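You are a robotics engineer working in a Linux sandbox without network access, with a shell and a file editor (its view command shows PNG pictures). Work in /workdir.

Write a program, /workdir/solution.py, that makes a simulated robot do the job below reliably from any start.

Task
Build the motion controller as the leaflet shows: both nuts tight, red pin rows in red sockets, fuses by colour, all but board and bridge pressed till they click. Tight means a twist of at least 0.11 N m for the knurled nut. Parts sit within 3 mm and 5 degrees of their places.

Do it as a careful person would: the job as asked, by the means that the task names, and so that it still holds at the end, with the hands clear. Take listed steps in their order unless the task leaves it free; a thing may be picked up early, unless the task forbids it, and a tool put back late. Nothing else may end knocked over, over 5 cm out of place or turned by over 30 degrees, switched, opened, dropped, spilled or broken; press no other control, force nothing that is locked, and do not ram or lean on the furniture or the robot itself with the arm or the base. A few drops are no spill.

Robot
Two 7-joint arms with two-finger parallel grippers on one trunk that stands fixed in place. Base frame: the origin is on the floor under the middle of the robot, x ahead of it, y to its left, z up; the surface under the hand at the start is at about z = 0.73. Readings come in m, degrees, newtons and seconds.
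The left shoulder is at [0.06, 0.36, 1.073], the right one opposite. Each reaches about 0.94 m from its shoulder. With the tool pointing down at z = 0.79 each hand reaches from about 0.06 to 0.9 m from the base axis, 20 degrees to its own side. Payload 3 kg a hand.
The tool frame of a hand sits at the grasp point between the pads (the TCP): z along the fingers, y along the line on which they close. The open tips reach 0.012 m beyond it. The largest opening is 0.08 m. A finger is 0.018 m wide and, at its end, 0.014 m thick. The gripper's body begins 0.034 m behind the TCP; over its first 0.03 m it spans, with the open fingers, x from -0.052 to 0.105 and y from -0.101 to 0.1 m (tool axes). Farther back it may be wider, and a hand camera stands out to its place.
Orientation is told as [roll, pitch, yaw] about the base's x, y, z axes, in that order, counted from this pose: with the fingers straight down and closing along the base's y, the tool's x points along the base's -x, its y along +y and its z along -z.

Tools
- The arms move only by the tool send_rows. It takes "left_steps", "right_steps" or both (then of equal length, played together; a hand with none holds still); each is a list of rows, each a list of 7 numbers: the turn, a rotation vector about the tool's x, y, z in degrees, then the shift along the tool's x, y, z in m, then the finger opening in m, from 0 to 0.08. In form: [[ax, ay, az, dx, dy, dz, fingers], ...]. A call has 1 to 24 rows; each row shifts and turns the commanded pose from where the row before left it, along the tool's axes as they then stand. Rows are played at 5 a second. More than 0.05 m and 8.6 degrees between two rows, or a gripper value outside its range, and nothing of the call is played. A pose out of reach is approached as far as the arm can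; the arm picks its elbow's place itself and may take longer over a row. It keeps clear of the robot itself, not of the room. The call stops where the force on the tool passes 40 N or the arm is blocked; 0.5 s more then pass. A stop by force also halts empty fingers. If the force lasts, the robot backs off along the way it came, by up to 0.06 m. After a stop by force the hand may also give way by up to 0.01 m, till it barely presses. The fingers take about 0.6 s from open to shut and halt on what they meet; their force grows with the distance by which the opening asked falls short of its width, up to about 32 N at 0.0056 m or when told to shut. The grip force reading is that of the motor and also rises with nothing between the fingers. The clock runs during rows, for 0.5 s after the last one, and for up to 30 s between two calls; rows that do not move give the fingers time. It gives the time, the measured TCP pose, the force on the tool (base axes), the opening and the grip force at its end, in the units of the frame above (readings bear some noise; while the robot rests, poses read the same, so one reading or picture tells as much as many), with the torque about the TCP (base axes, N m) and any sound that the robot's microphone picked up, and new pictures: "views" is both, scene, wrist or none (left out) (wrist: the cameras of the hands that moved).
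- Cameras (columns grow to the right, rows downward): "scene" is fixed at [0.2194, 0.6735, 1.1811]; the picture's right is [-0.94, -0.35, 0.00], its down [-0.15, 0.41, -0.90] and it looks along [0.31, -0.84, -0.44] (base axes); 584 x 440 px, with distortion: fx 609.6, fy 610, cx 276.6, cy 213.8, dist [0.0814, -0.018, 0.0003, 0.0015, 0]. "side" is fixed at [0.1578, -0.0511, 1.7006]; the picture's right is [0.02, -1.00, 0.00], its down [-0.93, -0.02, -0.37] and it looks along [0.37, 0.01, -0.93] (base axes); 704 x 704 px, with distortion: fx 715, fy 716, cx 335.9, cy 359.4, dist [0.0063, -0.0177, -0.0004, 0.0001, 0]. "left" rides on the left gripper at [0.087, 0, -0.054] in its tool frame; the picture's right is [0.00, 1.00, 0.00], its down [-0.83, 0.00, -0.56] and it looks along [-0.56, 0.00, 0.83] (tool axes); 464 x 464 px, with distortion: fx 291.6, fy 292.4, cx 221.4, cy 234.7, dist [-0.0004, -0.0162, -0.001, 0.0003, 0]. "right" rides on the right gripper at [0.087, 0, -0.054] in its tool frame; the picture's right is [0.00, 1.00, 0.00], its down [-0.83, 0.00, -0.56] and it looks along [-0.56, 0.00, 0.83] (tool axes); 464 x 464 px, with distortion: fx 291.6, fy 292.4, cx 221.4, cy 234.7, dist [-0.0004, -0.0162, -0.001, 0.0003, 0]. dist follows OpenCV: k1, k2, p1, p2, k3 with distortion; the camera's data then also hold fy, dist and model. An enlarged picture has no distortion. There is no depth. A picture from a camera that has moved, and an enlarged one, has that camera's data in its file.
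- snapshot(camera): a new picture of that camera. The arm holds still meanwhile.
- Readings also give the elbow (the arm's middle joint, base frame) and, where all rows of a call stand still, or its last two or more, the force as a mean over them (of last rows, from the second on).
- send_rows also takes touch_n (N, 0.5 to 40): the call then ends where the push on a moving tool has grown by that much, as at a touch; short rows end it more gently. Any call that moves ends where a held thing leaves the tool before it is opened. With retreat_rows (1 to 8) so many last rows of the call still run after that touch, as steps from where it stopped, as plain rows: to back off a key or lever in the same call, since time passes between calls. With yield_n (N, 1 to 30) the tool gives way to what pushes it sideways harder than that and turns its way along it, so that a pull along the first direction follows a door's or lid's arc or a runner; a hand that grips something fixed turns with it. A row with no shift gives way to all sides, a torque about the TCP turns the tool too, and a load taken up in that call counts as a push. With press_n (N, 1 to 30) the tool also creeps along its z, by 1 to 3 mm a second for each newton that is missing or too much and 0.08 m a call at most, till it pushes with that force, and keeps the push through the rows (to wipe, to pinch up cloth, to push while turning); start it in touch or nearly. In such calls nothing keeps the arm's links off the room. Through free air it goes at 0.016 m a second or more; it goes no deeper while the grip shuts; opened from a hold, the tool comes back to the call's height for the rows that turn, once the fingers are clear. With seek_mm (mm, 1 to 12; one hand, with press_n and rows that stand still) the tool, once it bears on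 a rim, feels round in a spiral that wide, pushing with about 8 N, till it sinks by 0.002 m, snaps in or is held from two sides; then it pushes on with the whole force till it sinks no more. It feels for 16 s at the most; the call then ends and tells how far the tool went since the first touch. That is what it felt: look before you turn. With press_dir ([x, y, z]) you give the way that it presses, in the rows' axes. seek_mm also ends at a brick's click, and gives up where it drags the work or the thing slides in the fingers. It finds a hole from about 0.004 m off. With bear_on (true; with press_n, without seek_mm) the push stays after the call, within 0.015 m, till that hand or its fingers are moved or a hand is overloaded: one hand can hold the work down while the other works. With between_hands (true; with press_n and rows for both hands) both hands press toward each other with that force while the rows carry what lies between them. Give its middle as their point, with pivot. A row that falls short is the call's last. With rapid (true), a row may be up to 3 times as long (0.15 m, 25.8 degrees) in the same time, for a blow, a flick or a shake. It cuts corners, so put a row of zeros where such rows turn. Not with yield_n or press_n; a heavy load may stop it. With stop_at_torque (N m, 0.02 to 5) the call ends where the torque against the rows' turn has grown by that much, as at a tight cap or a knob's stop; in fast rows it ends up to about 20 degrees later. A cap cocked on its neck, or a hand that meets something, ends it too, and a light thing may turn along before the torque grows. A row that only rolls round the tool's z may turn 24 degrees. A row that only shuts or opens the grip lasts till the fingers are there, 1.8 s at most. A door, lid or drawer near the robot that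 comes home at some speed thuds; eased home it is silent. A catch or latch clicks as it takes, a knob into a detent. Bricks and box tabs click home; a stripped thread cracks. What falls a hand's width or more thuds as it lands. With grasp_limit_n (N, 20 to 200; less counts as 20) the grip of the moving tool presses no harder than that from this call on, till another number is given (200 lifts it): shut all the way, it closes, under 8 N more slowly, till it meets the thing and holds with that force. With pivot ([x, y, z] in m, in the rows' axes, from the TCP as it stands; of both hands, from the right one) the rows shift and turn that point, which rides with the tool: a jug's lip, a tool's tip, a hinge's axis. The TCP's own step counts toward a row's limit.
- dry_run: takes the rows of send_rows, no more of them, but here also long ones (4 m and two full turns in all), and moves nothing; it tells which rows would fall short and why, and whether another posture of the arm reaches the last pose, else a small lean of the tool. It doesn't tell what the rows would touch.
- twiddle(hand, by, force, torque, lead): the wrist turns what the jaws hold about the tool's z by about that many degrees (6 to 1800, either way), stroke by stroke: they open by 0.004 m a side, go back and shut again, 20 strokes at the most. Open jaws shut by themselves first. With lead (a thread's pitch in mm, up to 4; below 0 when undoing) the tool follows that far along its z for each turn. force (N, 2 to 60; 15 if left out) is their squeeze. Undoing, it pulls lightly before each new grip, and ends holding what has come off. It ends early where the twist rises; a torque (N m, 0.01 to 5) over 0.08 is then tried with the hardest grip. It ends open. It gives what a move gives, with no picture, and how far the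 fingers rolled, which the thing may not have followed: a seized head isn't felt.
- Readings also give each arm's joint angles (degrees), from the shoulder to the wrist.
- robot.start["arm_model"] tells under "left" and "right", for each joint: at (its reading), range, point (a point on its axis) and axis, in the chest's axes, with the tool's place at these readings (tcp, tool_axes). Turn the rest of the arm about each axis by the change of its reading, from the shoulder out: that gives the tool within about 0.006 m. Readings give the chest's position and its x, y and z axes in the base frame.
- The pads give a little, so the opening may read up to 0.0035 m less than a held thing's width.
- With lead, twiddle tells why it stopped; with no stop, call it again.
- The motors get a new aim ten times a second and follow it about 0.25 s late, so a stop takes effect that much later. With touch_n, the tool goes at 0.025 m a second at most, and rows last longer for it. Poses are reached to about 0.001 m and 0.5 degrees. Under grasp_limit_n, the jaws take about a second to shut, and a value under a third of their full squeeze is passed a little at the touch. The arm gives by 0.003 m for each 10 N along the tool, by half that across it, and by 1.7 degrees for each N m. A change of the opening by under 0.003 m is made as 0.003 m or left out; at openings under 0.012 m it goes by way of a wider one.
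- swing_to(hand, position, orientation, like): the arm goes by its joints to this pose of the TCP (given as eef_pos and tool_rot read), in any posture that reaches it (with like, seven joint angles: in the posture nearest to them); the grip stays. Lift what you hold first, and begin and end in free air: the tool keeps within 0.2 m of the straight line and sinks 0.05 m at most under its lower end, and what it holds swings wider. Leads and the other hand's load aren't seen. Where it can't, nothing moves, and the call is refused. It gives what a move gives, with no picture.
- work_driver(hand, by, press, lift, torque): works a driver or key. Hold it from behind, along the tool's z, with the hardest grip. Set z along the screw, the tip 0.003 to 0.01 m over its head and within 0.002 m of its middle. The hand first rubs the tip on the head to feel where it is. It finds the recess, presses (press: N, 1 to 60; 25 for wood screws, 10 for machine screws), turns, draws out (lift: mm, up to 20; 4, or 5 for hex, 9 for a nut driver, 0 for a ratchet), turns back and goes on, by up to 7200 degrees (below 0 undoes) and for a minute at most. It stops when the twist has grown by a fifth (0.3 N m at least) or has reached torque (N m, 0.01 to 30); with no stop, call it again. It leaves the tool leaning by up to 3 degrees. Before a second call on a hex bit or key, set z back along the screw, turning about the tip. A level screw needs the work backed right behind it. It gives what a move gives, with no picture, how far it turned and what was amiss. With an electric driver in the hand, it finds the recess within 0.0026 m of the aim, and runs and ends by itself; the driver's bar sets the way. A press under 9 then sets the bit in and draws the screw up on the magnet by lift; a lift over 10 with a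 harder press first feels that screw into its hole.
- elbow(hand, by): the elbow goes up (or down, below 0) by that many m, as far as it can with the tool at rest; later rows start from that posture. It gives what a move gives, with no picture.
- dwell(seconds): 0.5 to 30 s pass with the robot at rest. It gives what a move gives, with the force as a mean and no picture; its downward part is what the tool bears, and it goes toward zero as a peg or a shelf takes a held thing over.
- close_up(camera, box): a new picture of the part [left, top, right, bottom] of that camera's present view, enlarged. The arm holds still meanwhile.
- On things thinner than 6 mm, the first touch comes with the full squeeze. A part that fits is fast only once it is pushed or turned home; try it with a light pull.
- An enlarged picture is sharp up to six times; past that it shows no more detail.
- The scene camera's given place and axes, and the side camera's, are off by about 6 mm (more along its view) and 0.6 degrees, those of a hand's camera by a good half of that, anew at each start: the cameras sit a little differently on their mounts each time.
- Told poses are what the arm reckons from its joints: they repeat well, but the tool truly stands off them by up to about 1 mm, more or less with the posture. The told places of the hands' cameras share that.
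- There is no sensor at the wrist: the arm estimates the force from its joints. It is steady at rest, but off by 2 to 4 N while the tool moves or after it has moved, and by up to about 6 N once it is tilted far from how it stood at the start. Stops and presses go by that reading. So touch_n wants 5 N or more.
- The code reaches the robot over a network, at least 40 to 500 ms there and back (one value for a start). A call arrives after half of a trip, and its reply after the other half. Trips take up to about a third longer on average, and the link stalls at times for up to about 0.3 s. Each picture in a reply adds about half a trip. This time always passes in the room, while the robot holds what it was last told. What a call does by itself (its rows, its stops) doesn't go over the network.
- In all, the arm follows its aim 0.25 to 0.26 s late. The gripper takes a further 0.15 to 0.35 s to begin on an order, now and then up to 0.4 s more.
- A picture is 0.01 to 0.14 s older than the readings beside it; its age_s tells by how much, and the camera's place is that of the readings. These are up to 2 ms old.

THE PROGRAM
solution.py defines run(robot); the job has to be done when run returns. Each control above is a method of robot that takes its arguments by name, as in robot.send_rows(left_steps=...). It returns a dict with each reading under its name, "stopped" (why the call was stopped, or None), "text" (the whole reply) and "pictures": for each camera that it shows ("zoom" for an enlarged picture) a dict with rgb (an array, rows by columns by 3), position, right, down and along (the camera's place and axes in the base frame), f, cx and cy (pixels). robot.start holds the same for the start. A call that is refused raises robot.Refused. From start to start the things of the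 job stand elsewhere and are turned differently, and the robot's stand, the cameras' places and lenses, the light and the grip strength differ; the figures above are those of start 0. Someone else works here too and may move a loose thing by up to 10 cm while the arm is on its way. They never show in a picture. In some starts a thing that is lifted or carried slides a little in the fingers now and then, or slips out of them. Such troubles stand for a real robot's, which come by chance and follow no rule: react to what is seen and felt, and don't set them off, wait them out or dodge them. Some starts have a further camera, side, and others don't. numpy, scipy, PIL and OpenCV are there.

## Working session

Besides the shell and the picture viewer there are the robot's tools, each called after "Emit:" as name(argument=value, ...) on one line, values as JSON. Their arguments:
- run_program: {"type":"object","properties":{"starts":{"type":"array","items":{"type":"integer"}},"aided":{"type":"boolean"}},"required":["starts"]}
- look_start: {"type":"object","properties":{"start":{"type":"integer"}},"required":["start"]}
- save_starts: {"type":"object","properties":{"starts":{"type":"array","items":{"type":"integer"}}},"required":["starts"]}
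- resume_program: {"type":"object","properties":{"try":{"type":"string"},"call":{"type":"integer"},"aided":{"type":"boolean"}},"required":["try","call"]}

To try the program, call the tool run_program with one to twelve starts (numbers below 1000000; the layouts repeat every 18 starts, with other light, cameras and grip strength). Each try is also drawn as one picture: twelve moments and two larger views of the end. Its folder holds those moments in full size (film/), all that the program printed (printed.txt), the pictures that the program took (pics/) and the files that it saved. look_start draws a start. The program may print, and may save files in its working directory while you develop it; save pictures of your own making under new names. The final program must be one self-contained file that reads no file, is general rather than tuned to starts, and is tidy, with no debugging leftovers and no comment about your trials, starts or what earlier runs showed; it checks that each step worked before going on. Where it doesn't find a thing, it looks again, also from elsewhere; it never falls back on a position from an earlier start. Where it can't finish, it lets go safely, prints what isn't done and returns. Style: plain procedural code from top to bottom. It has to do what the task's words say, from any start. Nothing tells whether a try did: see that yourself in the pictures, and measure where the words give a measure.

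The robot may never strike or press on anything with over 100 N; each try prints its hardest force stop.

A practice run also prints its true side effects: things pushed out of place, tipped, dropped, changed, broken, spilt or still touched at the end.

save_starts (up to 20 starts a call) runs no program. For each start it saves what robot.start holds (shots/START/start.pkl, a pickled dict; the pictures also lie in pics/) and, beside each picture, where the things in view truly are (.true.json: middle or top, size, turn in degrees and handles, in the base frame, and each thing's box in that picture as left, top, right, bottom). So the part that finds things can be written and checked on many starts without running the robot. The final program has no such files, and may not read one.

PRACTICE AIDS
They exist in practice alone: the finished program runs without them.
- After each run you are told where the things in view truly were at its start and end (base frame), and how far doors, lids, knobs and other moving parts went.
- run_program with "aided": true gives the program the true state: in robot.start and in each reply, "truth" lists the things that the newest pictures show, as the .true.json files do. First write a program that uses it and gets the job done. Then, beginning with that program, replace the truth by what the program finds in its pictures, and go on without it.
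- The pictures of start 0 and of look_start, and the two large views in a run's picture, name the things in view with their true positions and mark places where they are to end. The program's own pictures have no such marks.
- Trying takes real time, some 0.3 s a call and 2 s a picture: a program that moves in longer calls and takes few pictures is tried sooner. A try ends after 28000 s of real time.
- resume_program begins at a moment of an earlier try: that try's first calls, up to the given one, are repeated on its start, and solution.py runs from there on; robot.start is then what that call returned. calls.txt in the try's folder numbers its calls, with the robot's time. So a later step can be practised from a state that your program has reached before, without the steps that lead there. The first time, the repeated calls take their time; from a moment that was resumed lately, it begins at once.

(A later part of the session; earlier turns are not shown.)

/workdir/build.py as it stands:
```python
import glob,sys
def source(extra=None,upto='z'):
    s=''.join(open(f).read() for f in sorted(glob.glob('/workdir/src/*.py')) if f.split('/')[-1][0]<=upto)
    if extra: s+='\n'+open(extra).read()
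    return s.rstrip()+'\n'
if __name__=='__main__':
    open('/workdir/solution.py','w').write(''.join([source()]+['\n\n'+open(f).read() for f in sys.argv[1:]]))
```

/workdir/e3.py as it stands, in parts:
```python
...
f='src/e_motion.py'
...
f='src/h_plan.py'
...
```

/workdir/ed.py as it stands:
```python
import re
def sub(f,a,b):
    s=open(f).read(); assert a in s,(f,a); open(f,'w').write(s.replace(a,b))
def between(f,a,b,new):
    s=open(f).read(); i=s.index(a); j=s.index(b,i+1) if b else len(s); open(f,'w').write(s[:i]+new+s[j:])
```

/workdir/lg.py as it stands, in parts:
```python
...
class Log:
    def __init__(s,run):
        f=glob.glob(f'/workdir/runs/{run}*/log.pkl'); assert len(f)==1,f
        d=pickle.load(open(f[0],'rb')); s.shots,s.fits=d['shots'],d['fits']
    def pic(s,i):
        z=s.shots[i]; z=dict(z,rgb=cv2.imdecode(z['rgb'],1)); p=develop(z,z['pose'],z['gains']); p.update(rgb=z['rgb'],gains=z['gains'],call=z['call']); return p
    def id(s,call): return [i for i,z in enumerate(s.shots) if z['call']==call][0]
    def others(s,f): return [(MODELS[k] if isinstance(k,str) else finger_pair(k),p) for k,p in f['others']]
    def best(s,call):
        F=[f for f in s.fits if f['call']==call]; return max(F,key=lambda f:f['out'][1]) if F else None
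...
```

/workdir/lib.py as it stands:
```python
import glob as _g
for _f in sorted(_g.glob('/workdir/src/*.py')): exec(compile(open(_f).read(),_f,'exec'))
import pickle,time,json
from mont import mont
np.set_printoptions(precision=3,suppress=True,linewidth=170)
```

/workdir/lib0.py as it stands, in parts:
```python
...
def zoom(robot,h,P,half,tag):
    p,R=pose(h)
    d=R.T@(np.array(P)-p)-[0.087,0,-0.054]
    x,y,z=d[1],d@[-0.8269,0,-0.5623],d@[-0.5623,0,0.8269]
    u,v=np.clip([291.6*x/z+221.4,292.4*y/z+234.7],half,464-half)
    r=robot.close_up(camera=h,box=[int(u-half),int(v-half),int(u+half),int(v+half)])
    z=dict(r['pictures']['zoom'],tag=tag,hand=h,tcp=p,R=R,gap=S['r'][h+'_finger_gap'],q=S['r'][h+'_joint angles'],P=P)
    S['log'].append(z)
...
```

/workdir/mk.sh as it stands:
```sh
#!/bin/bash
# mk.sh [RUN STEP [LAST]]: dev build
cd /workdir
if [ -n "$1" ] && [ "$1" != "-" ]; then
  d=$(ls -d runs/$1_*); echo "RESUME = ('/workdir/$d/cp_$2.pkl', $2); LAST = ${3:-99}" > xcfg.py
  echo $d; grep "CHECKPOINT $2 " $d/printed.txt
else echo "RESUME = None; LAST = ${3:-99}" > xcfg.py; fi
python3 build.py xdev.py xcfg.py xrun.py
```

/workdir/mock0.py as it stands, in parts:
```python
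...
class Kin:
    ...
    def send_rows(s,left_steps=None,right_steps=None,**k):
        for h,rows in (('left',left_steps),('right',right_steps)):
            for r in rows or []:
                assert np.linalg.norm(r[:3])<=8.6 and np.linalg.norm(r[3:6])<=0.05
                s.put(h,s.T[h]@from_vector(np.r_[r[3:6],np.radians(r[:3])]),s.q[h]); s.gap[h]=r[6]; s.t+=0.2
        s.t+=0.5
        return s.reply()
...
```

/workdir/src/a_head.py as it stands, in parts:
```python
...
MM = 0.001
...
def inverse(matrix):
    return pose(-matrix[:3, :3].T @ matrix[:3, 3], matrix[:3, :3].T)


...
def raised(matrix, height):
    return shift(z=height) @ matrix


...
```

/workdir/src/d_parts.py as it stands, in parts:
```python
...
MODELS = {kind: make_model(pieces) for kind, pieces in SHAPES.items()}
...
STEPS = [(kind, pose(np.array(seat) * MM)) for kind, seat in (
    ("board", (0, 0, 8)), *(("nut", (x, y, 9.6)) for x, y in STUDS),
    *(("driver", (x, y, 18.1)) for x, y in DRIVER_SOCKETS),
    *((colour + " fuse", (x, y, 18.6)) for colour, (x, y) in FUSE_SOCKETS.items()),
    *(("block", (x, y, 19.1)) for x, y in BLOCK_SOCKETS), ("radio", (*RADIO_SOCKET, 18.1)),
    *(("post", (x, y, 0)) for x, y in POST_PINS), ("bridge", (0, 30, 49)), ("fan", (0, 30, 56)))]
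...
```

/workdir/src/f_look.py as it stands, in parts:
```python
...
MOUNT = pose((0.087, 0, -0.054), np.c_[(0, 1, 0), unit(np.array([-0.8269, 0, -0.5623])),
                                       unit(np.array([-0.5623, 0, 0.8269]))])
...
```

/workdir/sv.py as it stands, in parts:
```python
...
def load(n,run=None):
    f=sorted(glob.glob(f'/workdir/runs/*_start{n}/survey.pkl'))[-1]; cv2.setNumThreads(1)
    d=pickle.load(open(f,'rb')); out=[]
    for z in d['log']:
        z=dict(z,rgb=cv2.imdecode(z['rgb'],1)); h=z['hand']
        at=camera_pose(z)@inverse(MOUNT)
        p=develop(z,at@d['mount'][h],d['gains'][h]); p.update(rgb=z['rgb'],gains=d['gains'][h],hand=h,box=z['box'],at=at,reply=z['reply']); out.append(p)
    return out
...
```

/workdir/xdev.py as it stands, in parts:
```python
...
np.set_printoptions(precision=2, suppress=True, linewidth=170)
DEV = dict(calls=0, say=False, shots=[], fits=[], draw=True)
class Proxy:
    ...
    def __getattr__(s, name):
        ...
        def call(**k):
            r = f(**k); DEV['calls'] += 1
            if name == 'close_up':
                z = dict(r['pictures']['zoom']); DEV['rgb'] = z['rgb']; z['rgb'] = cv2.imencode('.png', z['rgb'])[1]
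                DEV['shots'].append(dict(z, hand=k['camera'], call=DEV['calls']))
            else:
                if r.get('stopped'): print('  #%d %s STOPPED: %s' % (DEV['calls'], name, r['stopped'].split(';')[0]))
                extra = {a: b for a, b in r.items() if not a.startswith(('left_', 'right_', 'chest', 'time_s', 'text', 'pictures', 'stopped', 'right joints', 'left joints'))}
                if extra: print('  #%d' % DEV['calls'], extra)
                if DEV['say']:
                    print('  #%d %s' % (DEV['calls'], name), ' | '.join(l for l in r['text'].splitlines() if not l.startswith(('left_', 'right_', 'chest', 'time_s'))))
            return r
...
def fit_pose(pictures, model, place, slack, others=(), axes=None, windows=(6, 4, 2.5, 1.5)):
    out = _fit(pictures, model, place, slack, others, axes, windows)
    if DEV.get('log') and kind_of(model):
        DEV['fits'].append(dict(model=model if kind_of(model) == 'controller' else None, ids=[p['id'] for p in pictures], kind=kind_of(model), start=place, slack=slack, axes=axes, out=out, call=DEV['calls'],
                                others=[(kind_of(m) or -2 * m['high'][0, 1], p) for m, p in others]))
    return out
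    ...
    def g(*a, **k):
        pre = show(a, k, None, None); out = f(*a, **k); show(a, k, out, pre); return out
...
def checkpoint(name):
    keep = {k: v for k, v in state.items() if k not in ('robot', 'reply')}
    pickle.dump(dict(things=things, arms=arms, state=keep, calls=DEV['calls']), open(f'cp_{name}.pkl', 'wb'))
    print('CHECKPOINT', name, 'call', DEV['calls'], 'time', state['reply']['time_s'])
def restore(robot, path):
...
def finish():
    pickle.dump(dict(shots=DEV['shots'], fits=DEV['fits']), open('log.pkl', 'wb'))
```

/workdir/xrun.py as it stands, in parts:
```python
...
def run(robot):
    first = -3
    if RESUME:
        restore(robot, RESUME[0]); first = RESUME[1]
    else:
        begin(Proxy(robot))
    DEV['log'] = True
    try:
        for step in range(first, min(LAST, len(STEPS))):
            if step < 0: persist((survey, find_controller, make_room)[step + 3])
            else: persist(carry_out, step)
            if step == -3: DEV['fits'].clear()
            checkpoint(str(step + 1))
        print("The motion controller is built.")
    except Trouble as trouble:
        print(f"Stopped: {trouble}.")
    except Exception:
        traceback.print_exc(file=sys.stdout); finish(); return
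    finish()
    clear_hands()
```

View /workdir/runs/021_start0/film.png

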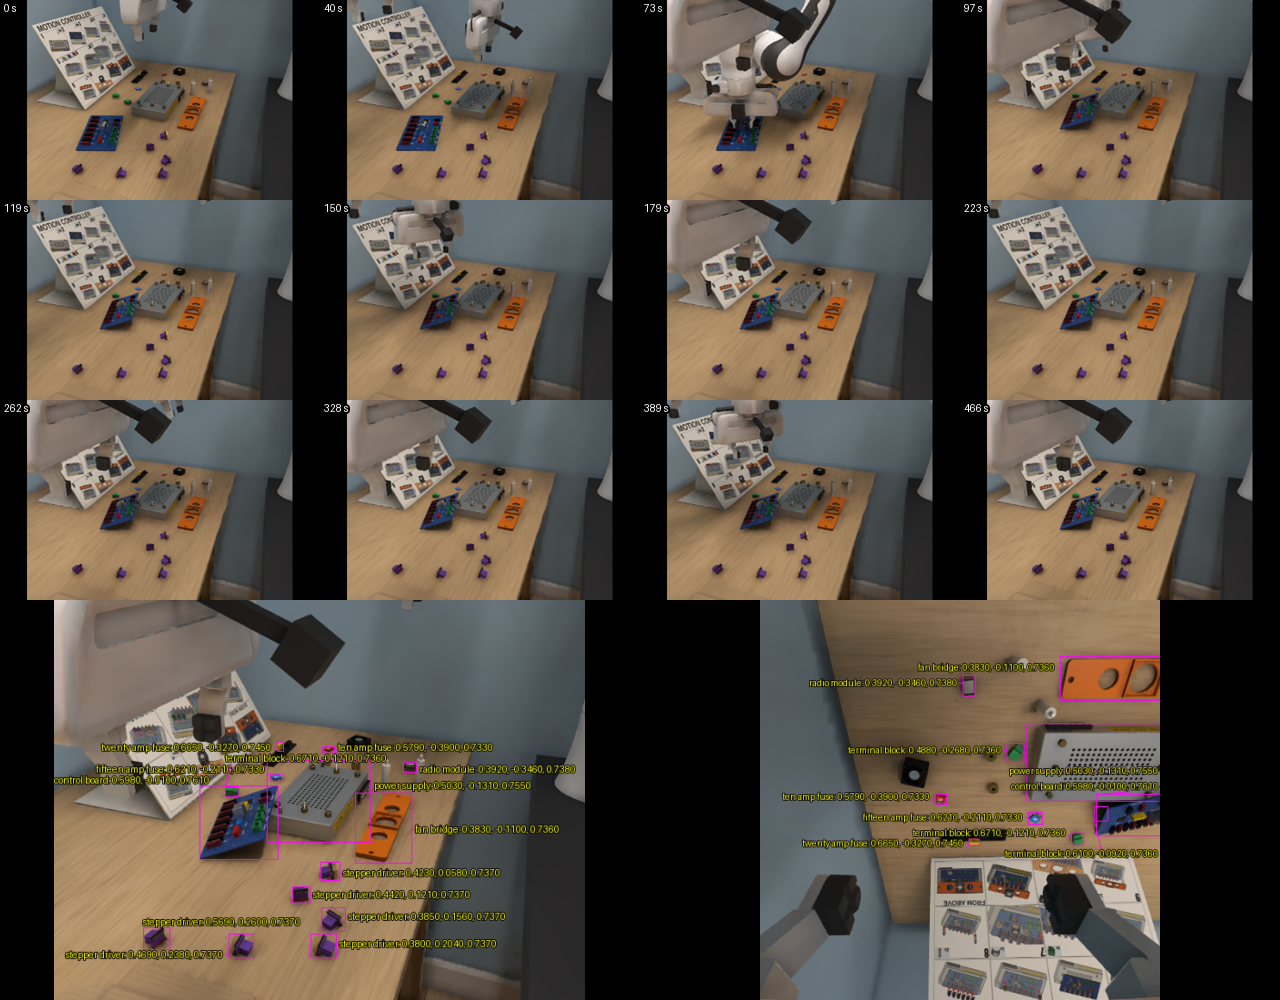

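```bash
cd /workdir && cut -c1-150 runs/021_start2/printed.txt | grep -v "measure_anew [lr]" | head -230 | grep -v "measure_loose\|CHECK"; ls runs/021_start0/pics | sed -n 7,16p
```

```text
#34 t=28 cpu=19 find_controller 
  #36 find_controller right [ 0.6 -0.7  0.8  0.  -0.  -0.1] 0.95
  #38 find_controller right [-0.3  0.1 -0.3  0.   0.1  0. ] 0.94
#38 t=51 cpu=30 pick board at [0.5871, 0.1083, 0.73] up 1.00 left cost 0.1 w 15.9
  #47 measure_held left [-0.1  0.  -0.3  0.1  0.  -0. ] 0.93
#47 t=74 cpu=31 enter 0 board left
  #50 measure_held left [ 0. -0. -0. -0. -0. -0.] 0.92
  #51 measure_controller left [ 1.6  0.2 -0.2  0.   0.   0. ] 0.75
  #53 measure_held left [ 0.  0. -0.  0. -0. -0.] 0.92
  #54 measure_controller left [ 1.6 -0.3 -0.1  0.   0.  -0.1] 1.00
  #56 send_rows STOPPED: stopped in row 8 (left hand): the force on the tool changed by as much as was asked
  #56 height 0.2 off [ 0.3 -0.1] F [-1.5 -0.6 -0.2] gap 15.5
  #59 height_seen left [-0.4  0.2  0.2  0.  -0.2  0. ] 0.94
  #59 height_seen left [-0.4  0.2  0.2  0.  -0.2  0. ] 0.93
  #59 height_seen left [-0.4  0.2  0.2  0.  -0.2  0. ] 0.94
  #59 height_seen left [-0.4  0.2  0.2  0.  -0.2  0. ] 0.93
  height seen 0.22
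#59 t=92 cpu=33 pick nut at [0.4707, -0.234, 0.73] up 1.00 right cost 0.1 w 17.8
  #69 measure_held right [-0.2 -0.6  0.2 -0.1 -0.1  0.1] 0.62
#69 t=107 cpu=34 enter 1 nut right
  #71 measure_held right [-0.1 -0.2  0.2 -0.1 -0.1  0.2] 0.73
  #72 measure_controller right [-3.1 -0.2  0.9  0.  -0.1  0.1] 0.81
  #74 measure_held right [-0.  -0.  -0.  -0.2  0.1  0.1] 0.66
  #76 measure_controller right [ 0.1  0.2  0.3 -0.1  0.   0. ] 0.82
  #78 send_rows STOPPED: stopped in row 7 (right hand): the force on the tool changed by as much as was asked
  #78 height 3.4 off [ 0.2 -0.3] F [-0.8  0.   0.6] gap 16.6
#79 t=119 cpu=34 tighten 
  #81 {'fingers rolled': 1000.0, 'strokes': 7}
  #82 measure_controller right [ 0.1  0.5  0.1  0.1 -0.2 -0.3] 0.76
  #84 {'fingers rolled': 850.0, 'strokes': 6}
  #85 measure_controller right [-0.4  0.1 -0.1 -0.1  0.  -0.1] 0.77
  #87 {'fingers rolled': 500.0, 'strokes': 7}
  #88 measure_controller right [-0.2  0.4 -0.3 -0.   0.1 -0.3] 0.82
  #90 {'fingers rolled': 500.0, 'strokes': 5}
  #91 measure_controller right [-0.1  0.2  0.3 -0.  -0.1 -0.1] 0.76
  #93 {'fingers rolled': 500.0, 'strokes': 4}
  #94 measure_controller right [ 0.7  0.5  0.1  0.  -0.1 -0.2] 0.75
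  #96 {'fingers rolled': 500.0, 'strokes': 9}
  #97 measure_controller right [-0.2  0.3 -0.   0.1 -0.  -0.3] 0.85
  #99 twiddle STOPPED: the twist at the wrist rose to the torque asked for
  #99 {'fingers rolled': 307.0, 'strokes': 7}
  #100 measure_controller right [-0.3 -0.5 -0.2 -0.1  0.2  0.3] 0.82
  #101 height_seen right [ 0.1 -0.4  0.2  0.   0.  -0. ] 0.40
  #101 height_seen right [ 0.  -0.3  0.2  0.   0.   0. ] 0.37
  #101 height_seen right [ 0.  -0.1  3.1  0.   0.  -0. ] 0.05
  #101 height_seen right [ 0.  -0.2  4.5  0.   0.  -0. ] 0.05
  height seen None
#102 t=524 cpu=37 pick nut at [0.5197, -0.3471, 0.73] up 1.00 right cost 0.1 w 17.8
  #111 measure_held right [-0.2 -0.7 -0.1  0.  -0.1  0. ] 0.44
#111 t=537 cpu=38 enter 2 nut right
  #113 measure_held right [-0.3 -0.9  0.5 -0.5  0.2 -0.1] 0.66
  #114 measure_controller right [ 0.4 -0.5 -0.2 -0.2 -0.1 -0. ] 0.78
  #116 measure_held right [-0.1 -0.2  0.2 -0.   0.2 -0.1] 0.67
  #118 measure_controller right [-0.   0.1  0.2 -0.1 -0.  -0. ] 0.79
  #120 send_rows STOPPED: stopped in row 6 (right hand): the force on the tool changed by as much as was asked
  #120 height 4.2 off [-0.4 -0.2] F [0.8 0.4 0.9] gap 16.8
#121 t=549 cpu=39 tighten 
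  #123 {'fingers rolled': 1000.0, 'strokes': 7}
  #124 measure_controller right [-0.2  0.9  0.4  0.2  0.2  0.2] 0.75
  #126 {'fingers rolled': 850.0, 'strokes': 6}
  #127 measure_controller right [ 0.1  0.9 -0.1  0.  -0.1  0.6] 0.68
  #129 {'fingers rolled': 500.0, 'strokes': 4}
  #130 measure_controller right [ 0.3  0.7 -0.1 -0.   0.1  0.2] 0.68
  #132 twiddle STOPPED: the twist at the wrist rose to the torque asked for
  #132 {'fingers rolled': 320.0, 'strokes': 7}
  #133 measure_controller right [-0.5 -0.4  0.4 -0.  -0.  -0. ] 0.77
  #134 height_seen right [ 0.2 -0.1  0.2  0.   0.   0. ] 0.51
  #134 height_seen right [ 0.2 -0.1  1.   0.   0.  -0. ] 0.16
  #134 height_seen right [ 0.2 -0.1  3.1  0.   0.  -0. ] 0.13
  #134 height_seen right [ 0.1 -0.1  4.4  0.  -0.  -0. ] 0.13
  height seen 0.19
#135 t=773 cpu=43 pick driver at [0.3653, 0.2409, 0.7386] up -0.22 left cost 1.3 w 20.4
  #144 measure_held left [-0.1 -0.1  0.1  0.6  0.1  1.5] 0.83
#144 t=786 cpu=44 pass_over left
  #146 measure_held left [-0.  -0.  -0.   0.   0.1 -0. ] 0.88
  #150 pass_over right [ 0.3 -2.8 -0.3  0.2 -0.1  0. ] 0.85
  #152 pass_over right [-0.1  0.  -0.1 -0.  -0.  -0. ] 0.82
  #158 measure_held right [ 0.2  0.1  0.1  0.2  1.1 -0. ] 0.72
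#158 t=809 cpu=45 enter 3 driver right
  #160 measure_held right [ 0.   0.   0.   0.1  0.  -0.1] 0.81
  #161 measure_controller right [-0.1  0.5 -0.5  0.1 -0.   0. ] 0.83
  #163 measure_held right [ 0.1  0.  -0.   0.  -1.1 -0.1] 0.77
  #165 measure_controller right [ 0.1 -0.3 -0.1  0.2  0.1  0.1] 0.84
  #167 send_rows STOPPED: stopped in row 6 (right hand): the force on the tool changed by as much as was asked
  #167 height 0.5 off [0.3 0.2] F [ 1.1 -0.9  0.5] gap 14.1
  #167 height 0.5 off [0.3 0.2] F [ 1.1 -0.9  0.5] gap 14.1
  #168 height 0.2 off [0.6 0.2] F [-4.5 -3.6 13.7] gap 14.1
  #169 {'heard': 'snap'}
#171 t=829 cpu=48 pick driver at [0.4321, 0.0506, 0.7386] up -0.22 right cost 1.2 w 20.4
  #181 measure_held right [ 0.5 -0.  -0.9  0.  -0.2 -0. ] 0.68
#181 t=846 cpu=49 pass_over right
  #183 measure_held right [ 0.3  0.  -0.4  0.1  0.1  0. ] 0.75
  #186 pass_over left [-1.3 -2.2 -1.7 -0.1 -0.5  0.1] 0.88
  #188 pass_over left [-0.2  0.1  0.3 -0.  -0.2 -0.1] 0.79
  #194 measure_held left [ 0.5  0.1 -0.1 -0.1 -0.5  0. ] 0.89
#194 t=868 cpu=50 enter 4 driver left
  #196 measure_held left [ 0.   0.  -0.1 -0.   0.7  0. ] 0.83
  #197 measure_controller left [ 3.2 -0.4 -0.5 -0.2 -0.2 -0.1] 0.87
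  #199 measure_held left [-0.   0.   0.   0.3  0.1  0.2] 0.91
  #201 measure_controller left [-0.2 -0.1  0.1 -0.1 -0.1 -0. ] 0.86
  #203 send_rows STOPPED: stopped in row 6 (left hand): the force on the tool changed by as much as was asked
  #203 height -0.0 off [ 0.3 -0.3] F [-0.3  0.8  1.1] gap 14.1
  #203 height -0.0 off [ 0.3 -0.3] F [-0.3  0.8  1.1] gap 14.1
  #204 height -0.3 off [ 0.4 -0.4] F [-4.9  5.6 14.2] gap 14.1
  #205 {'heard': 'snap'}
#207 t=887 cpu=54 pick driver at [0.3411, -0.027, 0.7386] up -0.22 left cost 0.9 w 20.4
  #217 measure_held left [ 0.8 -0.1 -0.5 -0.6 -0.2  0.1] 0.85
#217 t=905 cpu=55 pass_over left
  #219 measure_held left [ 0.1  0.  -0.1 -0.2  0.  -0. ] 0.90
  #222 pass_over right [ 0.2 -2.4 -0.2  0.2 -0.  -0.1] 0.80
  #224 pass_over right [ 0.1 -0.   0.  -0.1 -0.1  0.1] 0.72
  #230 measure_held right [ 0.3 -0.1  0.8 -0.3  0.5 -0.1] 0.76
#230 t=927 cpu=56 enter 5 driver right
  #232 measure_held right [ 0.2  0.   0.1  0.1 -0.3 -0.1] 0.81
  #233 measure_controller right [-3.1  0.7  0.5  0.2  0.1  0.1] 0.83
  #235 measure_held right [ 0.1  0.   0.1 -0.   0.2  0.1] 0.80
  #237 measure_controller right [ 0.2 -0.1  0.   0.2  0.1 -0. ] 0.87
  #239 send_rows STOPPED: stopped in row 6 (right hand): the force on the tool changed by as much as was asked
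  #239 height 1.4 off [0.2 0.1] F [0.2 0.8 1.2] gap 14.1
  #239 height 1.4 off [0.2 0.1] F [0.2 0.8 1.2] gap 14.1
  #240 height 1.2 off [0.3 0.3] F [-4.9 -2.1 15. ] gap 14.1
  #241 {'heard': 'snap'}
#243 t=947 cpu=59 pick driver at [0.4609, 0.1193, 0.7386] up -0.22 left cost 0.8 w 20.4
#249 t=956 cpu=59 find_again driver at [0.4607, 0.12, 0.7385] up -0.23
#258 t=963 cpu=60 measure_anew driver at [0.4607, 0.12, 0.7385] up -0.23
#262 t=970 cpu=63 pick driver at [0.427, 0.0535, 0.7395] up -0.23 right cost 0.9 w 20.4
  #273 measure_held right [ 0.4 -0.  -0.5  0.  -0.4  0.2] 0.74
#273 t=990 cpu=64 pass_over right
  #275 measure_held right [ 0.1  0.  -0.2 -0.1  0.  -0. ] 0.76
  #278 pass_over left [-1.2 -2.7 -1.5 -0.1 -0.4 -0.2] 0.91
  #280 pass_over left [ 0.6  0.  -1.   0.1  0.6 -0.2] 0.61
  #286 measure_held left [-1.1 -0.   0.6 -0.3 -0.9 -0. ] 0.85
#286 t=1012 cpu=65 enter 6 driver left
  #288 measure_held left [-0.4  0.   0.3 -0.1 -0.   0.1] 0.89
  #289 measure_controller left [ 3.  -0.2 -0.6 -0.2 -0.3 -0. ] 0.86
  #291 measure_held left [-0.1  0.   0.1  0.2  0.2  0.2] 0.87
  #293 measure_controller left [-0.3  0.1  0.1 -0.1 -0.  -0. ] 0.88
  #295 send_rows STOPPED: stopped in row 6 (left hand): the force on the tool changed by as much as was asked
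  #295 height 1.5 off [ 0.3 -0.3] F [-0.8  0.7  0.6] gap 14.1
  #295 height 1.5 off [ 0.3 -0.3] F [-0.8  0.7  0.6] gap 14.1
  #296 height 1.2 off [ 0.4 -0.4] F [-5.2  5.9 14.3] gap 14.1
  #297 height 1.0 off [ 0.6 -0.5] F [-5.8  6.4 21.6] gap 14.1
  #298 {'heard': 'snap'}
#300 t=1033 cpu=68 pick driver at [0.3767, 0.1801, 0.7386] up -0.22 left cost 0.9 w 20.4
  #310 measure_held left [-0.2 -0.1 -0.5 -0.2 -0.3 -0. ] 0.83
#310 t=1049 cpu=69 pass_over left
#310 TROUBLE in pass_over: a swing of the left arm was refused: it found no way there; nothing moved
Trying again: a swing of the left arm was refused: it found no way there; nothing moved.
#310 t=1049 cpu=69 put_down [0.507, 0.064, 0.739]
  #312 measure_held left [ 0.1 -0.  -0.1 -0.2  0.1 -0. ] 0.86
#316 t=1065 cpu=69 find_again driver at [0.5072, 0.064, 0.7387] up -0.23
#325 t=1072 cpu=70 measure_anew driver at [0.5072, 0.064, 0.7387] up -0.23
#329 t=1080 cpu=75 pick driver at [0.5077, 0.0634, 0.7395] up -0.23 left cost 0.7 w 20.4
  #338 measure_held left [ 0.4 -0.1 -0.2 -0.1  0.2  0.1] 0.87
#338 t=1098 cpu=77 pass_over left
  #340 measure_held left [ 0.  -0.  -0.1  0.2 -0.  -0. ] 0.74
  #343 pass_over right [ 0.9 -2.9  0.4  0.3  0.1 -0.3] 0.86
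  #345 pass_over right [-0.1  0.   0.2 -0.   0.1 -0.1] 0.87
  #351 measure_held right [ 0.   0.   0.1  0.1 -0.6  0.1] 0.86
#351 t=1122 cpu=78 enter 7 driver right
  #353 measure_held right [-0.   0.  -0.2  0.1  0.8  0. ] 0.80
  #354 measure_controller right [-2.1 -0.4  0.3 -0.1 -0.1 -0.1] 0.82
  #356 measure_held right [-0.1  0.   0.1 -0.   0.   0.1] 0.83
  #358 measure_controller right [ 0.1  0.3  0.1  0.1 -0.1  0. ] 0.78
  #360 send_rows STOPPED: stopped in row 6 (right hand): the force on the tool changed by as much as was asked
  #360 height 1.2 off [ 0.4 -0.2] F [ 1.   2.3 -0.5] gap 14.1
  #360 height 1.2 off [ 0.4 -0.2] F [ 1.   2.3 -0.5] gap 14.1
  #361 height 0.9 off [ 0.4 -0.2] F [-1.5  0.8 13.6] gap 14.1
  #362 {'heard': 'snap'}
#364 t=1142 cpu=81 pick driver at [0.3778, 0.0876, 0.7387] up -0.22 left cost 0.9 w 20.4
  #373 measure_held left [-0.6 -0.1 -0.6 -0.2 -0.  -0.1] 0.85
#373 t=1155 cpu=82 pass_over left
  #375 measure_held left [ 0.1 -0.  -0.1  0.   0.  -0. ] 0.77
  #379 pass_over right [ 0.9 -2.9  0.5 -0.  -0.2 -0.2] 0.91
  #381 pass_over right [-0.2  0.1  0.3 -0.  -0.  -0. ] 0.81
  #387 measure_held right [-0.  -0.  -0.4 -0.1 -1.   0.2] 0.83
#387 t=1179 cpu=83 enter 8 driver right
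  #389 measure_held right [-0.1  0.  -0.2  0.   1.7 -0. ] 0.86
  #390 measure_controller right [ 0.2 -0.5 -1.2 -0.1  0.1 -0. ] 0.77
  #392 measure_held right [ 0.1  0.   0.   0.  -0.3  0. ] 0.77
  #394 measure_controller right [-0.1  0.2 -0.6 -0.1 -0.1 -0. ] 0.68
  #396 send_rows STOPPED: stopped in row 2 (right hand): the force on the tool changed by as much as was asked
  #396 height 7.2 off [-0.3  0. ] F [-0.9  2.   0. ] gap 14.1
#397 t=1191 cpu=84 look_across right
  #402 measure_held right [-2.1  0.1  1.3  0.6 -0.1  0.3] 0.54
  #405 measure_held right [ 1.3 -0.  -0.3 -0.2 -2.   0. ] 0.77
  #406 measure_controller right [ 1.  -0.8 -4.3 -0.   0.  -0.1] 0.59
  #408 measure_held right [ 0.4  0.  -0.6 -0.2  1.2 -0.2] 0.73
  #410 measure_controller right [ 0.1 -0.7 -1.  -0.   0.1  0.3] 0.38
#410 t=1210 cpu=86 find_controller 
  #415 find_controller left [-1.6  4.2 -0.1 -0.   0.  -0.7] 0.50
  #417 find_controller left [-0.2 -4.   0.  -0.1 -0.   0.2] 0.49
#417 t=1226 cpu=88 look_across right
  #422 measure_held right [-1.5  0.  -0.5  0.6  0.7  0.1] 0.54
#424 TROUBLE in enter: the driver does not go into its seat
Trying again: the driver does not go into its seat.
#424 t=1242 cpu=90 put_down [0.451, 0.06, 0.736]
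000_side.json
000_side.png
006_zoom.json
006_zoom.png
007_zoom.json
007_zoom.png
008_zoom.json
008_zoom.png
009_zoom.json
009_zoom.png
```

```bash
cd /workdir && python3 - <<'E'
from ed import *
sub('xdev.py',"DEV['rgb'] = z['rgb']; z['rgb'] = cv2.imencode('.png', z['rgb'])[1]","del z['rgb']")
sub('xdev.py',"""open(f'cp_{name}.pkl', 'wb'))\n""","""open(f'cp_{name}.pkl', 'wb')); finish()\n""")
sub('lg.py',"s.shots,s.fits=d['shots'],d['fits']","s.shots,s.fits=d['shots'],d['fits']; s.dir=f[0][:-7]; s.off=0\n        if s.shots: s.off=min(int(g.split('/')[-1].split('_')[0]) for g in glob.glob(s.dir+'pics/*_zoom.png'))-s.shots[0]['call']")
sub('lg.py',"rgb=cv2.imdecode(z['rgb'],1))","rgb=cv2.imdecode(z['rgb'],1) if 'rgb' in z else cv2.imread(s.dir+'pics/%03d_zoom.png'%(z['call']+s.off))[...,::-1].copy())")
sub('xdev.py',"DEV = dict(","_print = print\ndef print(*a, **k):\n    with open('trace.txt', 'a') as f: _print(*a, file=f)\n    s = ' '.join(map(str, a))\n    if s.startswith(('Trying', 'Stopped', 'The motion', 'While', 'Trace')): _print('#%d %s' % (DEV['calls'], s[:110] if not s.startswith('Trace') else s[-600:]))\nDEV = dict(")
sub('xrun.py',"traceback.print_exc(file=sys.stdout)","print(traceback.format_exc())")
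sub('mk.sh',"printed.txt","printed.txt $d/trace.txt 2>/dev/null")
E
python3 - <<'E'
import pickle,cv2,numpy as np,glob
d=pickle.load(open('/workdir/runs/021_start0/log.pkl','rb'))
print([z['call'] for z in d['shots']][:40]); print(sorted(int(g.split('/')[-1].split('_')[0]) for g in glob.glob('/workdir/runs/021_start0/pics/*zoom.png'))[:40])
E
export OMP_NUM_THREADS=1; python3 lg.py 021_start3 -91 -94 -97 -100 -103 -109
```

```text
[5, 6, 7, 8, 9, 10, 12, 13, 14, 16, 17, 18, 20, 21, 22, 25, 26, 27, 28, 29, 30, 32, 33, 34, 36, 38, 40, 42, 46, 48, 52, 57, 58, 59, 61, 62, 63, 65, 67, 69]
[6, 7, 8, 9, 10, 11, 13, 14, 15, 18, 19, 20, 22, 23, 24, 28, 29, 30, 31, 32, 33, 35, 36, 37, 40, 42, 45, 47, 52, 54, 59, 66, 67, 68, 70, 71, 72, 75, 77, 80]
```

View /workdir/v/a.jpg

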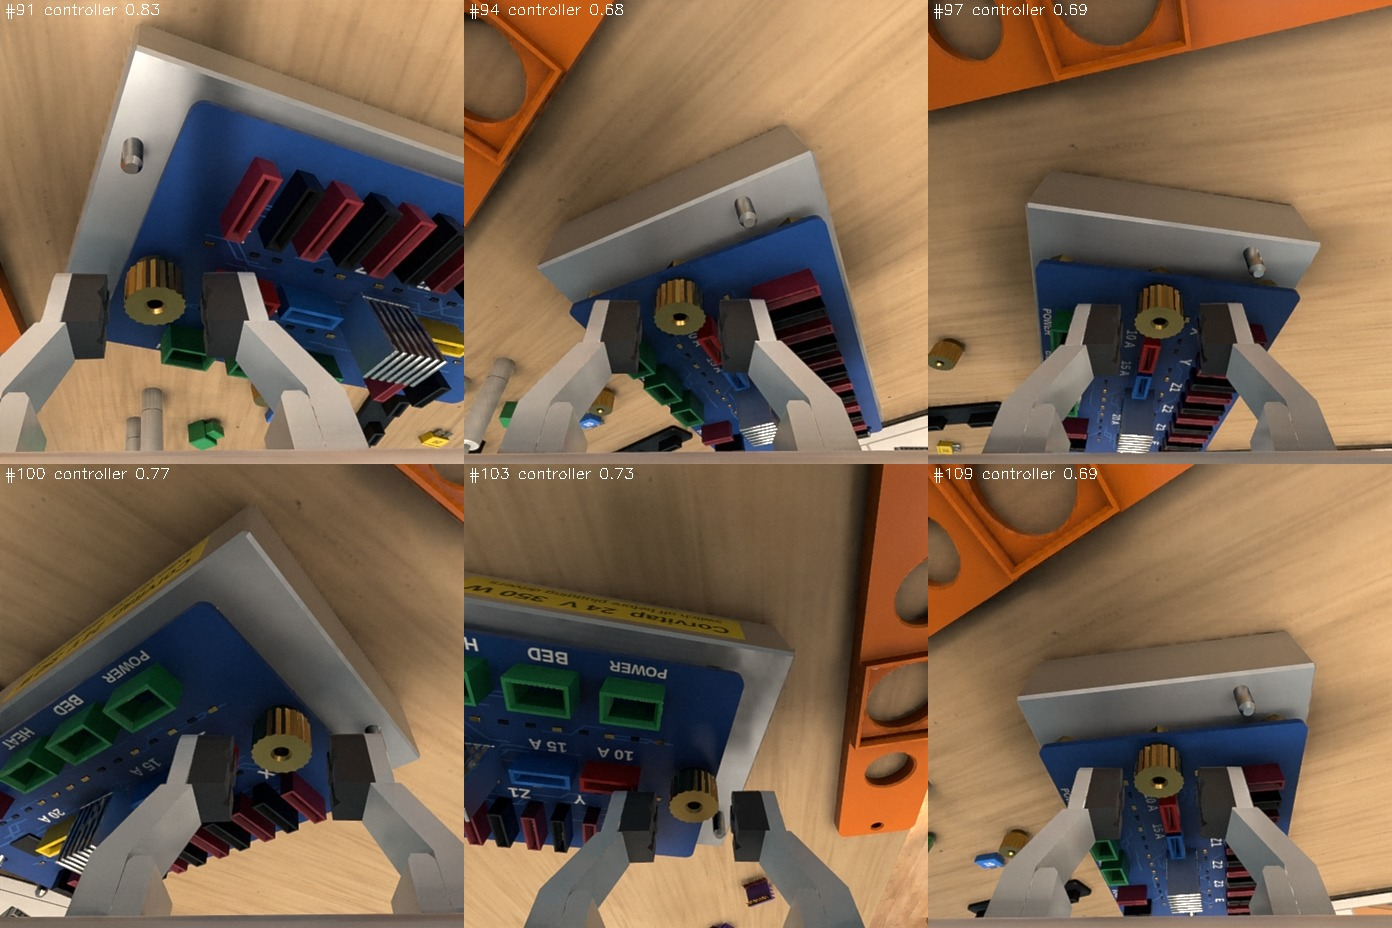

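```bash
cd /workdir && python3 - <<'E'
from ed import *
sub('lg.py',"; s.off=0\n        if s.shots: s.off=min(int(g.split('/')[-1].split('_')[0]) for g in glob.glob(s.dir+'pics/*_zoom.png'))-s.shots[0]['call']","\n        s.files=sorted(glob.glob(s.dir+'pics/*_zoom.png'),key=lambda g:int(g.split('/')[-1].split('_')[0]))")
sub('lg.py',"cv2.imread(s.dir+'pics/%03d_zoom.png'%(z['call']+s.off))","cv2.imread(s.files[i])")
E
cat > u1.py <<'E'
from lg import *
for run,calls,step in (('021_start3',(91,94,97,100,103,106,109),1),('021_start2',(82,85,88,91,94,97,100),1),('021_start2',(124,127,130,133),2)):
    L=Log(run)
    for c in calls:
        f=L.best(c); psu=f['out'][0]; p=L.pic(L.id(c)); seat=psu@STEPS[step][1]
        oth=L.others(f)+[(f['model'],psu)]
        r=[fit_pose([p],MODELS['nut'],raised(seat,h*MM),(0.3,0.3,3,0.2,0.2,0.1),oth,windows=(4,2.5,1.5)) for h in (0,1,2,3,4,5)]
        pl,s=max(r,key=lambda x:x[1]); tool=p['pose']@inverse(MOUNT)
        print(run,c,((pl-seat)[:3,3]/MM).round(2),round(s,2))
E
export OMP_NUM_THREADS=1; python3 u1.py; grep -A14 "tighten" runs/021_start1/printed.txt | cut -c1-120 | head -50; grep -i -h "twiddle" runs/01[2-9]*/printed.txt | cut -c1-400 | head -8
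```

```text
021_start3 91 [-0.21 -0.06  2.73] 0.96
021_start3 94 [-0.24 -0.23  0.88] 0.88
021_start3 97 [-0.05 -0.16  0.07] 0.87
021_start3 100 [-0.02 -0.   -0.48] 0.86
021_start3 103 [-0.15 -0.   -0.89] 0.93
021_start3 106 [-0.31 -0.2   0.37] 0.85
021_start3 109 [-0.14 -0.2   0.18] 0.82
021_start2 82 [-0.07 -0.03  2.04] 0.87
021_start2 85 [0.02 0.05 0.44] 0.89
021_start2 88 [-0.03  0.16  0.  ] 0.76
021_start2 91 [-0.21  0.17  0.14] 0.8
021_start2 94 [-0.06 -0.   -0.01] 0.89
021_start2 97 [ 0.03  0.03 -0.08] 0.88
021_start2 100 [-0.03  0.16 -0.06] 0.9
021_start2 124 [-0.11  0.11  2.36] 0.96
021_start2 127 [-0.11 -0.    0.61] 0.98
021_start2 130 [-0.09 -0.05  0.09] 0.85
021_start2 133 [-0.11  0.08  0.15] 0.89
#173 t=268 cpu=69 tighten 
  #175 {'fingers rolled': 1000.0, 'strokes': 7}
  #176 measure_controller right [ 0.3 -0.8  0.3 -0.2  0.1 -0.2] 0.72
  #178 {'fingers rolled': 850.0, 'strokes': 7}
  #179 measure_controller right [-0.1  0.8 -0.   0.  -0.1  0.1] 0.74
  #181 {'fingers rolled': 500.0, 'strokes': 4}
  #182 measure_controller right [ 0.3  0.  -0.1  0.  -0.1  0.1] 0.65
  #184 {'fingers rolled': 500.0, 'strokes': 7}
  #185 measure_controller right [ 0.5  0.6 -0.4 -0.   0.2 -0.4] 0.73
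  #187 {'fingers rolled': 500.0, 'strokes': 4}
  #188 measure_controller right [-0.9 -0.8  0.5 -0.1  0.1  0.2] 0.79
  #190 {'fingers rolled': 500.0, 'strokes': 8}
  #191 measure_controller right [ 0.8  0.5 -0.   0.1 -0.1  0. ] 0.80
  #193 {'fingers rolled': 500.0, 'strokes': 4}
  #194 measure_controller right [ 0.7  0.5 -0.2  0.   0.  -0.2] 0.68
#194 TROUBLE in tighten: the nut does not get tight
Trying again: the nut does not get tight.
#194 t=631 cpu=72 pick nut at [0.5025, -0.1163, 0.773] up 1.00 right cost 0.4 w 17.8
  #198 measure_loose right [-0.7 -1.  -0.1  0.2 -0.2  5.6] 0.71
  #200 measure_loose right [ 0.2  0.1  0.2  0.2 -0.2  3.4] 0.50
  #204 measure_held right [-0.4 -0.  -0.1 -1.4  2.2 -0. ] 0.27
#204 TROUBLE in pick: the nut is not seen in the hand
Trying again: the nut is not seen in the hand.
#204 t=644 cpu=72 put_down [0.537, -0.02, 0.73]
  #206 measure_held right [-0.7 -0.9  7.6 -4.3  7.3 -0. ] 0.21
  #207 send_rows STOPPED: stopped in row 3 (right hand): the force on the tool changed by as much as was asked
  #208 send_rows STOPPED: stopped in row 3 (right hand): the force on the tool changed by as much as was asked
#210 t=654 cpu=73 find_again nut at [0.5365, -0.02, 0.73] up 1.00
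#219 t=662 cpu=73 measure_anew nut at [0.5365, -0.02, 0.73] up 1.00
  #223 measure_anew right [ 6.8 10.8 15.7 -0.6 -3.1  0.1] 0.02
  #80 twiddle fingers rolled: 360.0 | strokes: 3
  #82 twiddle fingers rolled: 360.0 | strokes: 4
  #84 twiddle fingers rolled: 360.0 | strokes: 4
  #82 twiddle fingers rolled: 1180.0 | strokes: 7
  #84 twiddle fingers rolled: 900.0 | strokes: 6
  #86 twiddle STOPPED: the twist at the wrist rose to the torque asked for
  #86 twiddle fingers rolled: 140.0 | strokes: 3 | stopped: the twist at the wrist rose to the torque asked for
```

```bash
cd /workdir && cat > solution.py <<'E'
import numpy as np
def run(robot):
    f=open('trace.txt','w')
    def show(tag,r):
        print(tag,'rot',np.round(r['right_tool_rot'],1).tolist(),'T',np.round(r['right_wrist_torque'],3).tolist(),'F',np.round(r['right_force'],1).tolist(),'gap',r['right_finger_gap'],'grip',r['right_grasp_force'],'q7',r['right_joint angles'][6],(r['stopped'] or '')[:70],file=f,flush=True)
    show('start',robot.start); gap=robot.start['right_finger_gap']
    show('dwell',robot.dwell(seconds=1))
    for rep,(rate,stop) in enumerate(((2,None),(2,None),(2,0.12),(2,0.15),(2,0.18),(1,0.22),(6,0.15))):
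        show('back',robot.send_rows(right_steps=[[0,0,-10,0,0,0,gap]]*(2 if rep else 4)))
        show('pre',robot.send_rows(right_steps=[[0,0,2,0,0,0,gap]]*2))
        show('shut',robot.send_rows(right_steps=[[0,0,0,0,0,0,0]]))
        if stop is None:
            for k in range(5): show(' turn',robot.send_rows(right_steps=[[0,0,rate,0,0,0,0]]*2))
        else: show(' stop %.2f'%stop,robot.send_rows(right_steps=[[0,0,rate,0,0,0,0]]*10,stop_at_torque=stop))
        show(' dwell',robot.dwell(seconds=1))
        show('open',robot.send_rows(right_steps=[[0,0,0,0,0,0,gap]]))
    for force,tq in ((15,0.13),(32,0.13),(32,0.16)):
        r=robot.twiddle(hand='right',by=120,force=force,torque=tq,lead=0.05); show('twiddle %s %s'%(force,tq),r)
        print([l for l in r['text'].splitlines() if not l.startswith(('left_','right_','chest'))],file=f)
E
sed -n 95,98p runs/021_start3/calls.txt
```

```text
95 252.1 s send_rows
96 293.2 s twiddle
97 293.3 s close_up
98 294.5 s send_rows
```

Emit:
resume_program(try="021_start3", call=97)

```text
start 3: the program ran to its end; ended at 396 s after 54 calls; force stops 0; side effects: none; picture: runs/022_start3/film.png
truly, at the start (base frame, m): power supply middle [0.561, -0.141, 0.755], turned -17.0 degrees; control board middle [0.615, 0.079, 0.742], turned -103.0 degrees; fan bridge middle [0.377, -0.118, 0.736], turned -87.0 degrees; stepper driver middle [0.449, 0.059, 0.737], turned 119.0 degrees; stepper driver middle [0.447, 0.276, 0.737], turned -82.0 degrees; stepper driver middle [0.384, 0.217, 0.737], turned -97.0 degrees; stepper driver middle [0.487, 0.14, 0.737], turned -149.0 degrees; stepper driver middle [0.501, 0.247, 0.737], turned -74.0 degrees; stepper driver middle [0.45, 0.186, 0.737], turned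 -44.0 degrees; radio module middle [0.354, -0.342, 0.738], turned 84.0 degrees; ten amp fuse middle [0.681, -0.449, 0.733], turned 62.0 degrees; fifteen amp fuse middle [0.573, -0.317, 0.733], turned -100.0 degrees; twenty amp fuse middle [0.709, -0.363, 0.733], turned -25.0 degrees; terminal block middle [0.78, -0.423, 0.736], turned -70.0 degrees; terminal block middle [0.519, -0.339, 0.736], turned -51.0 degrees; terminal block middle [0.392, -0.259, 0.736], turned -138.0 degrees
truly, at the end (base frame, m): power supply middle [0.555, -0.14, 0.755], turned -18.0 degrees; control board middle [0.557, -0.137, 0.782], turned -18.0 degrees; fan bridge middle [0.377, -0.118, 0.736], turned -87.0 degrees; stepper driver middle [0.449, 0.059, 0.737], turned 119.0 degrees; stepper driver middle [0.447, 0.276, 0.737], turned -82.0 degrees; stepper driver middle [0.384, 0.217, 0.737], turned -97.0 degrees; stepper driver middle [0.487, 0.14, 0.737], turned -149.0 degrees; stepper driver middle [0.501, 0.247, 0.737], turned -74.0 degrees; stepper driver middle [0.45, 0.186, 0.737], turned -44.0 degrees; radio module middle [0.354, -0.342, 0.738], turned 84.0 degrees; ten amp fuse middle [0.681, -0.449, 0.733], turned 62.0 degrees; fifteen amp fuse middle [0.573, -0.317, 0.733], turned -100.0 degrees; twenty amp fuse middle [0.709, -0.363, 0.733], turned -25.0 degrees; terminal block middle [0.78, -0.423, 0.736], turned -70.0 degrees; terminal block middle [0.519, -0.339, 0.736], turned -51.0 degrees; terminal block middle [0.392, -0.259, 0.736], turned -138.0 degrees
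```

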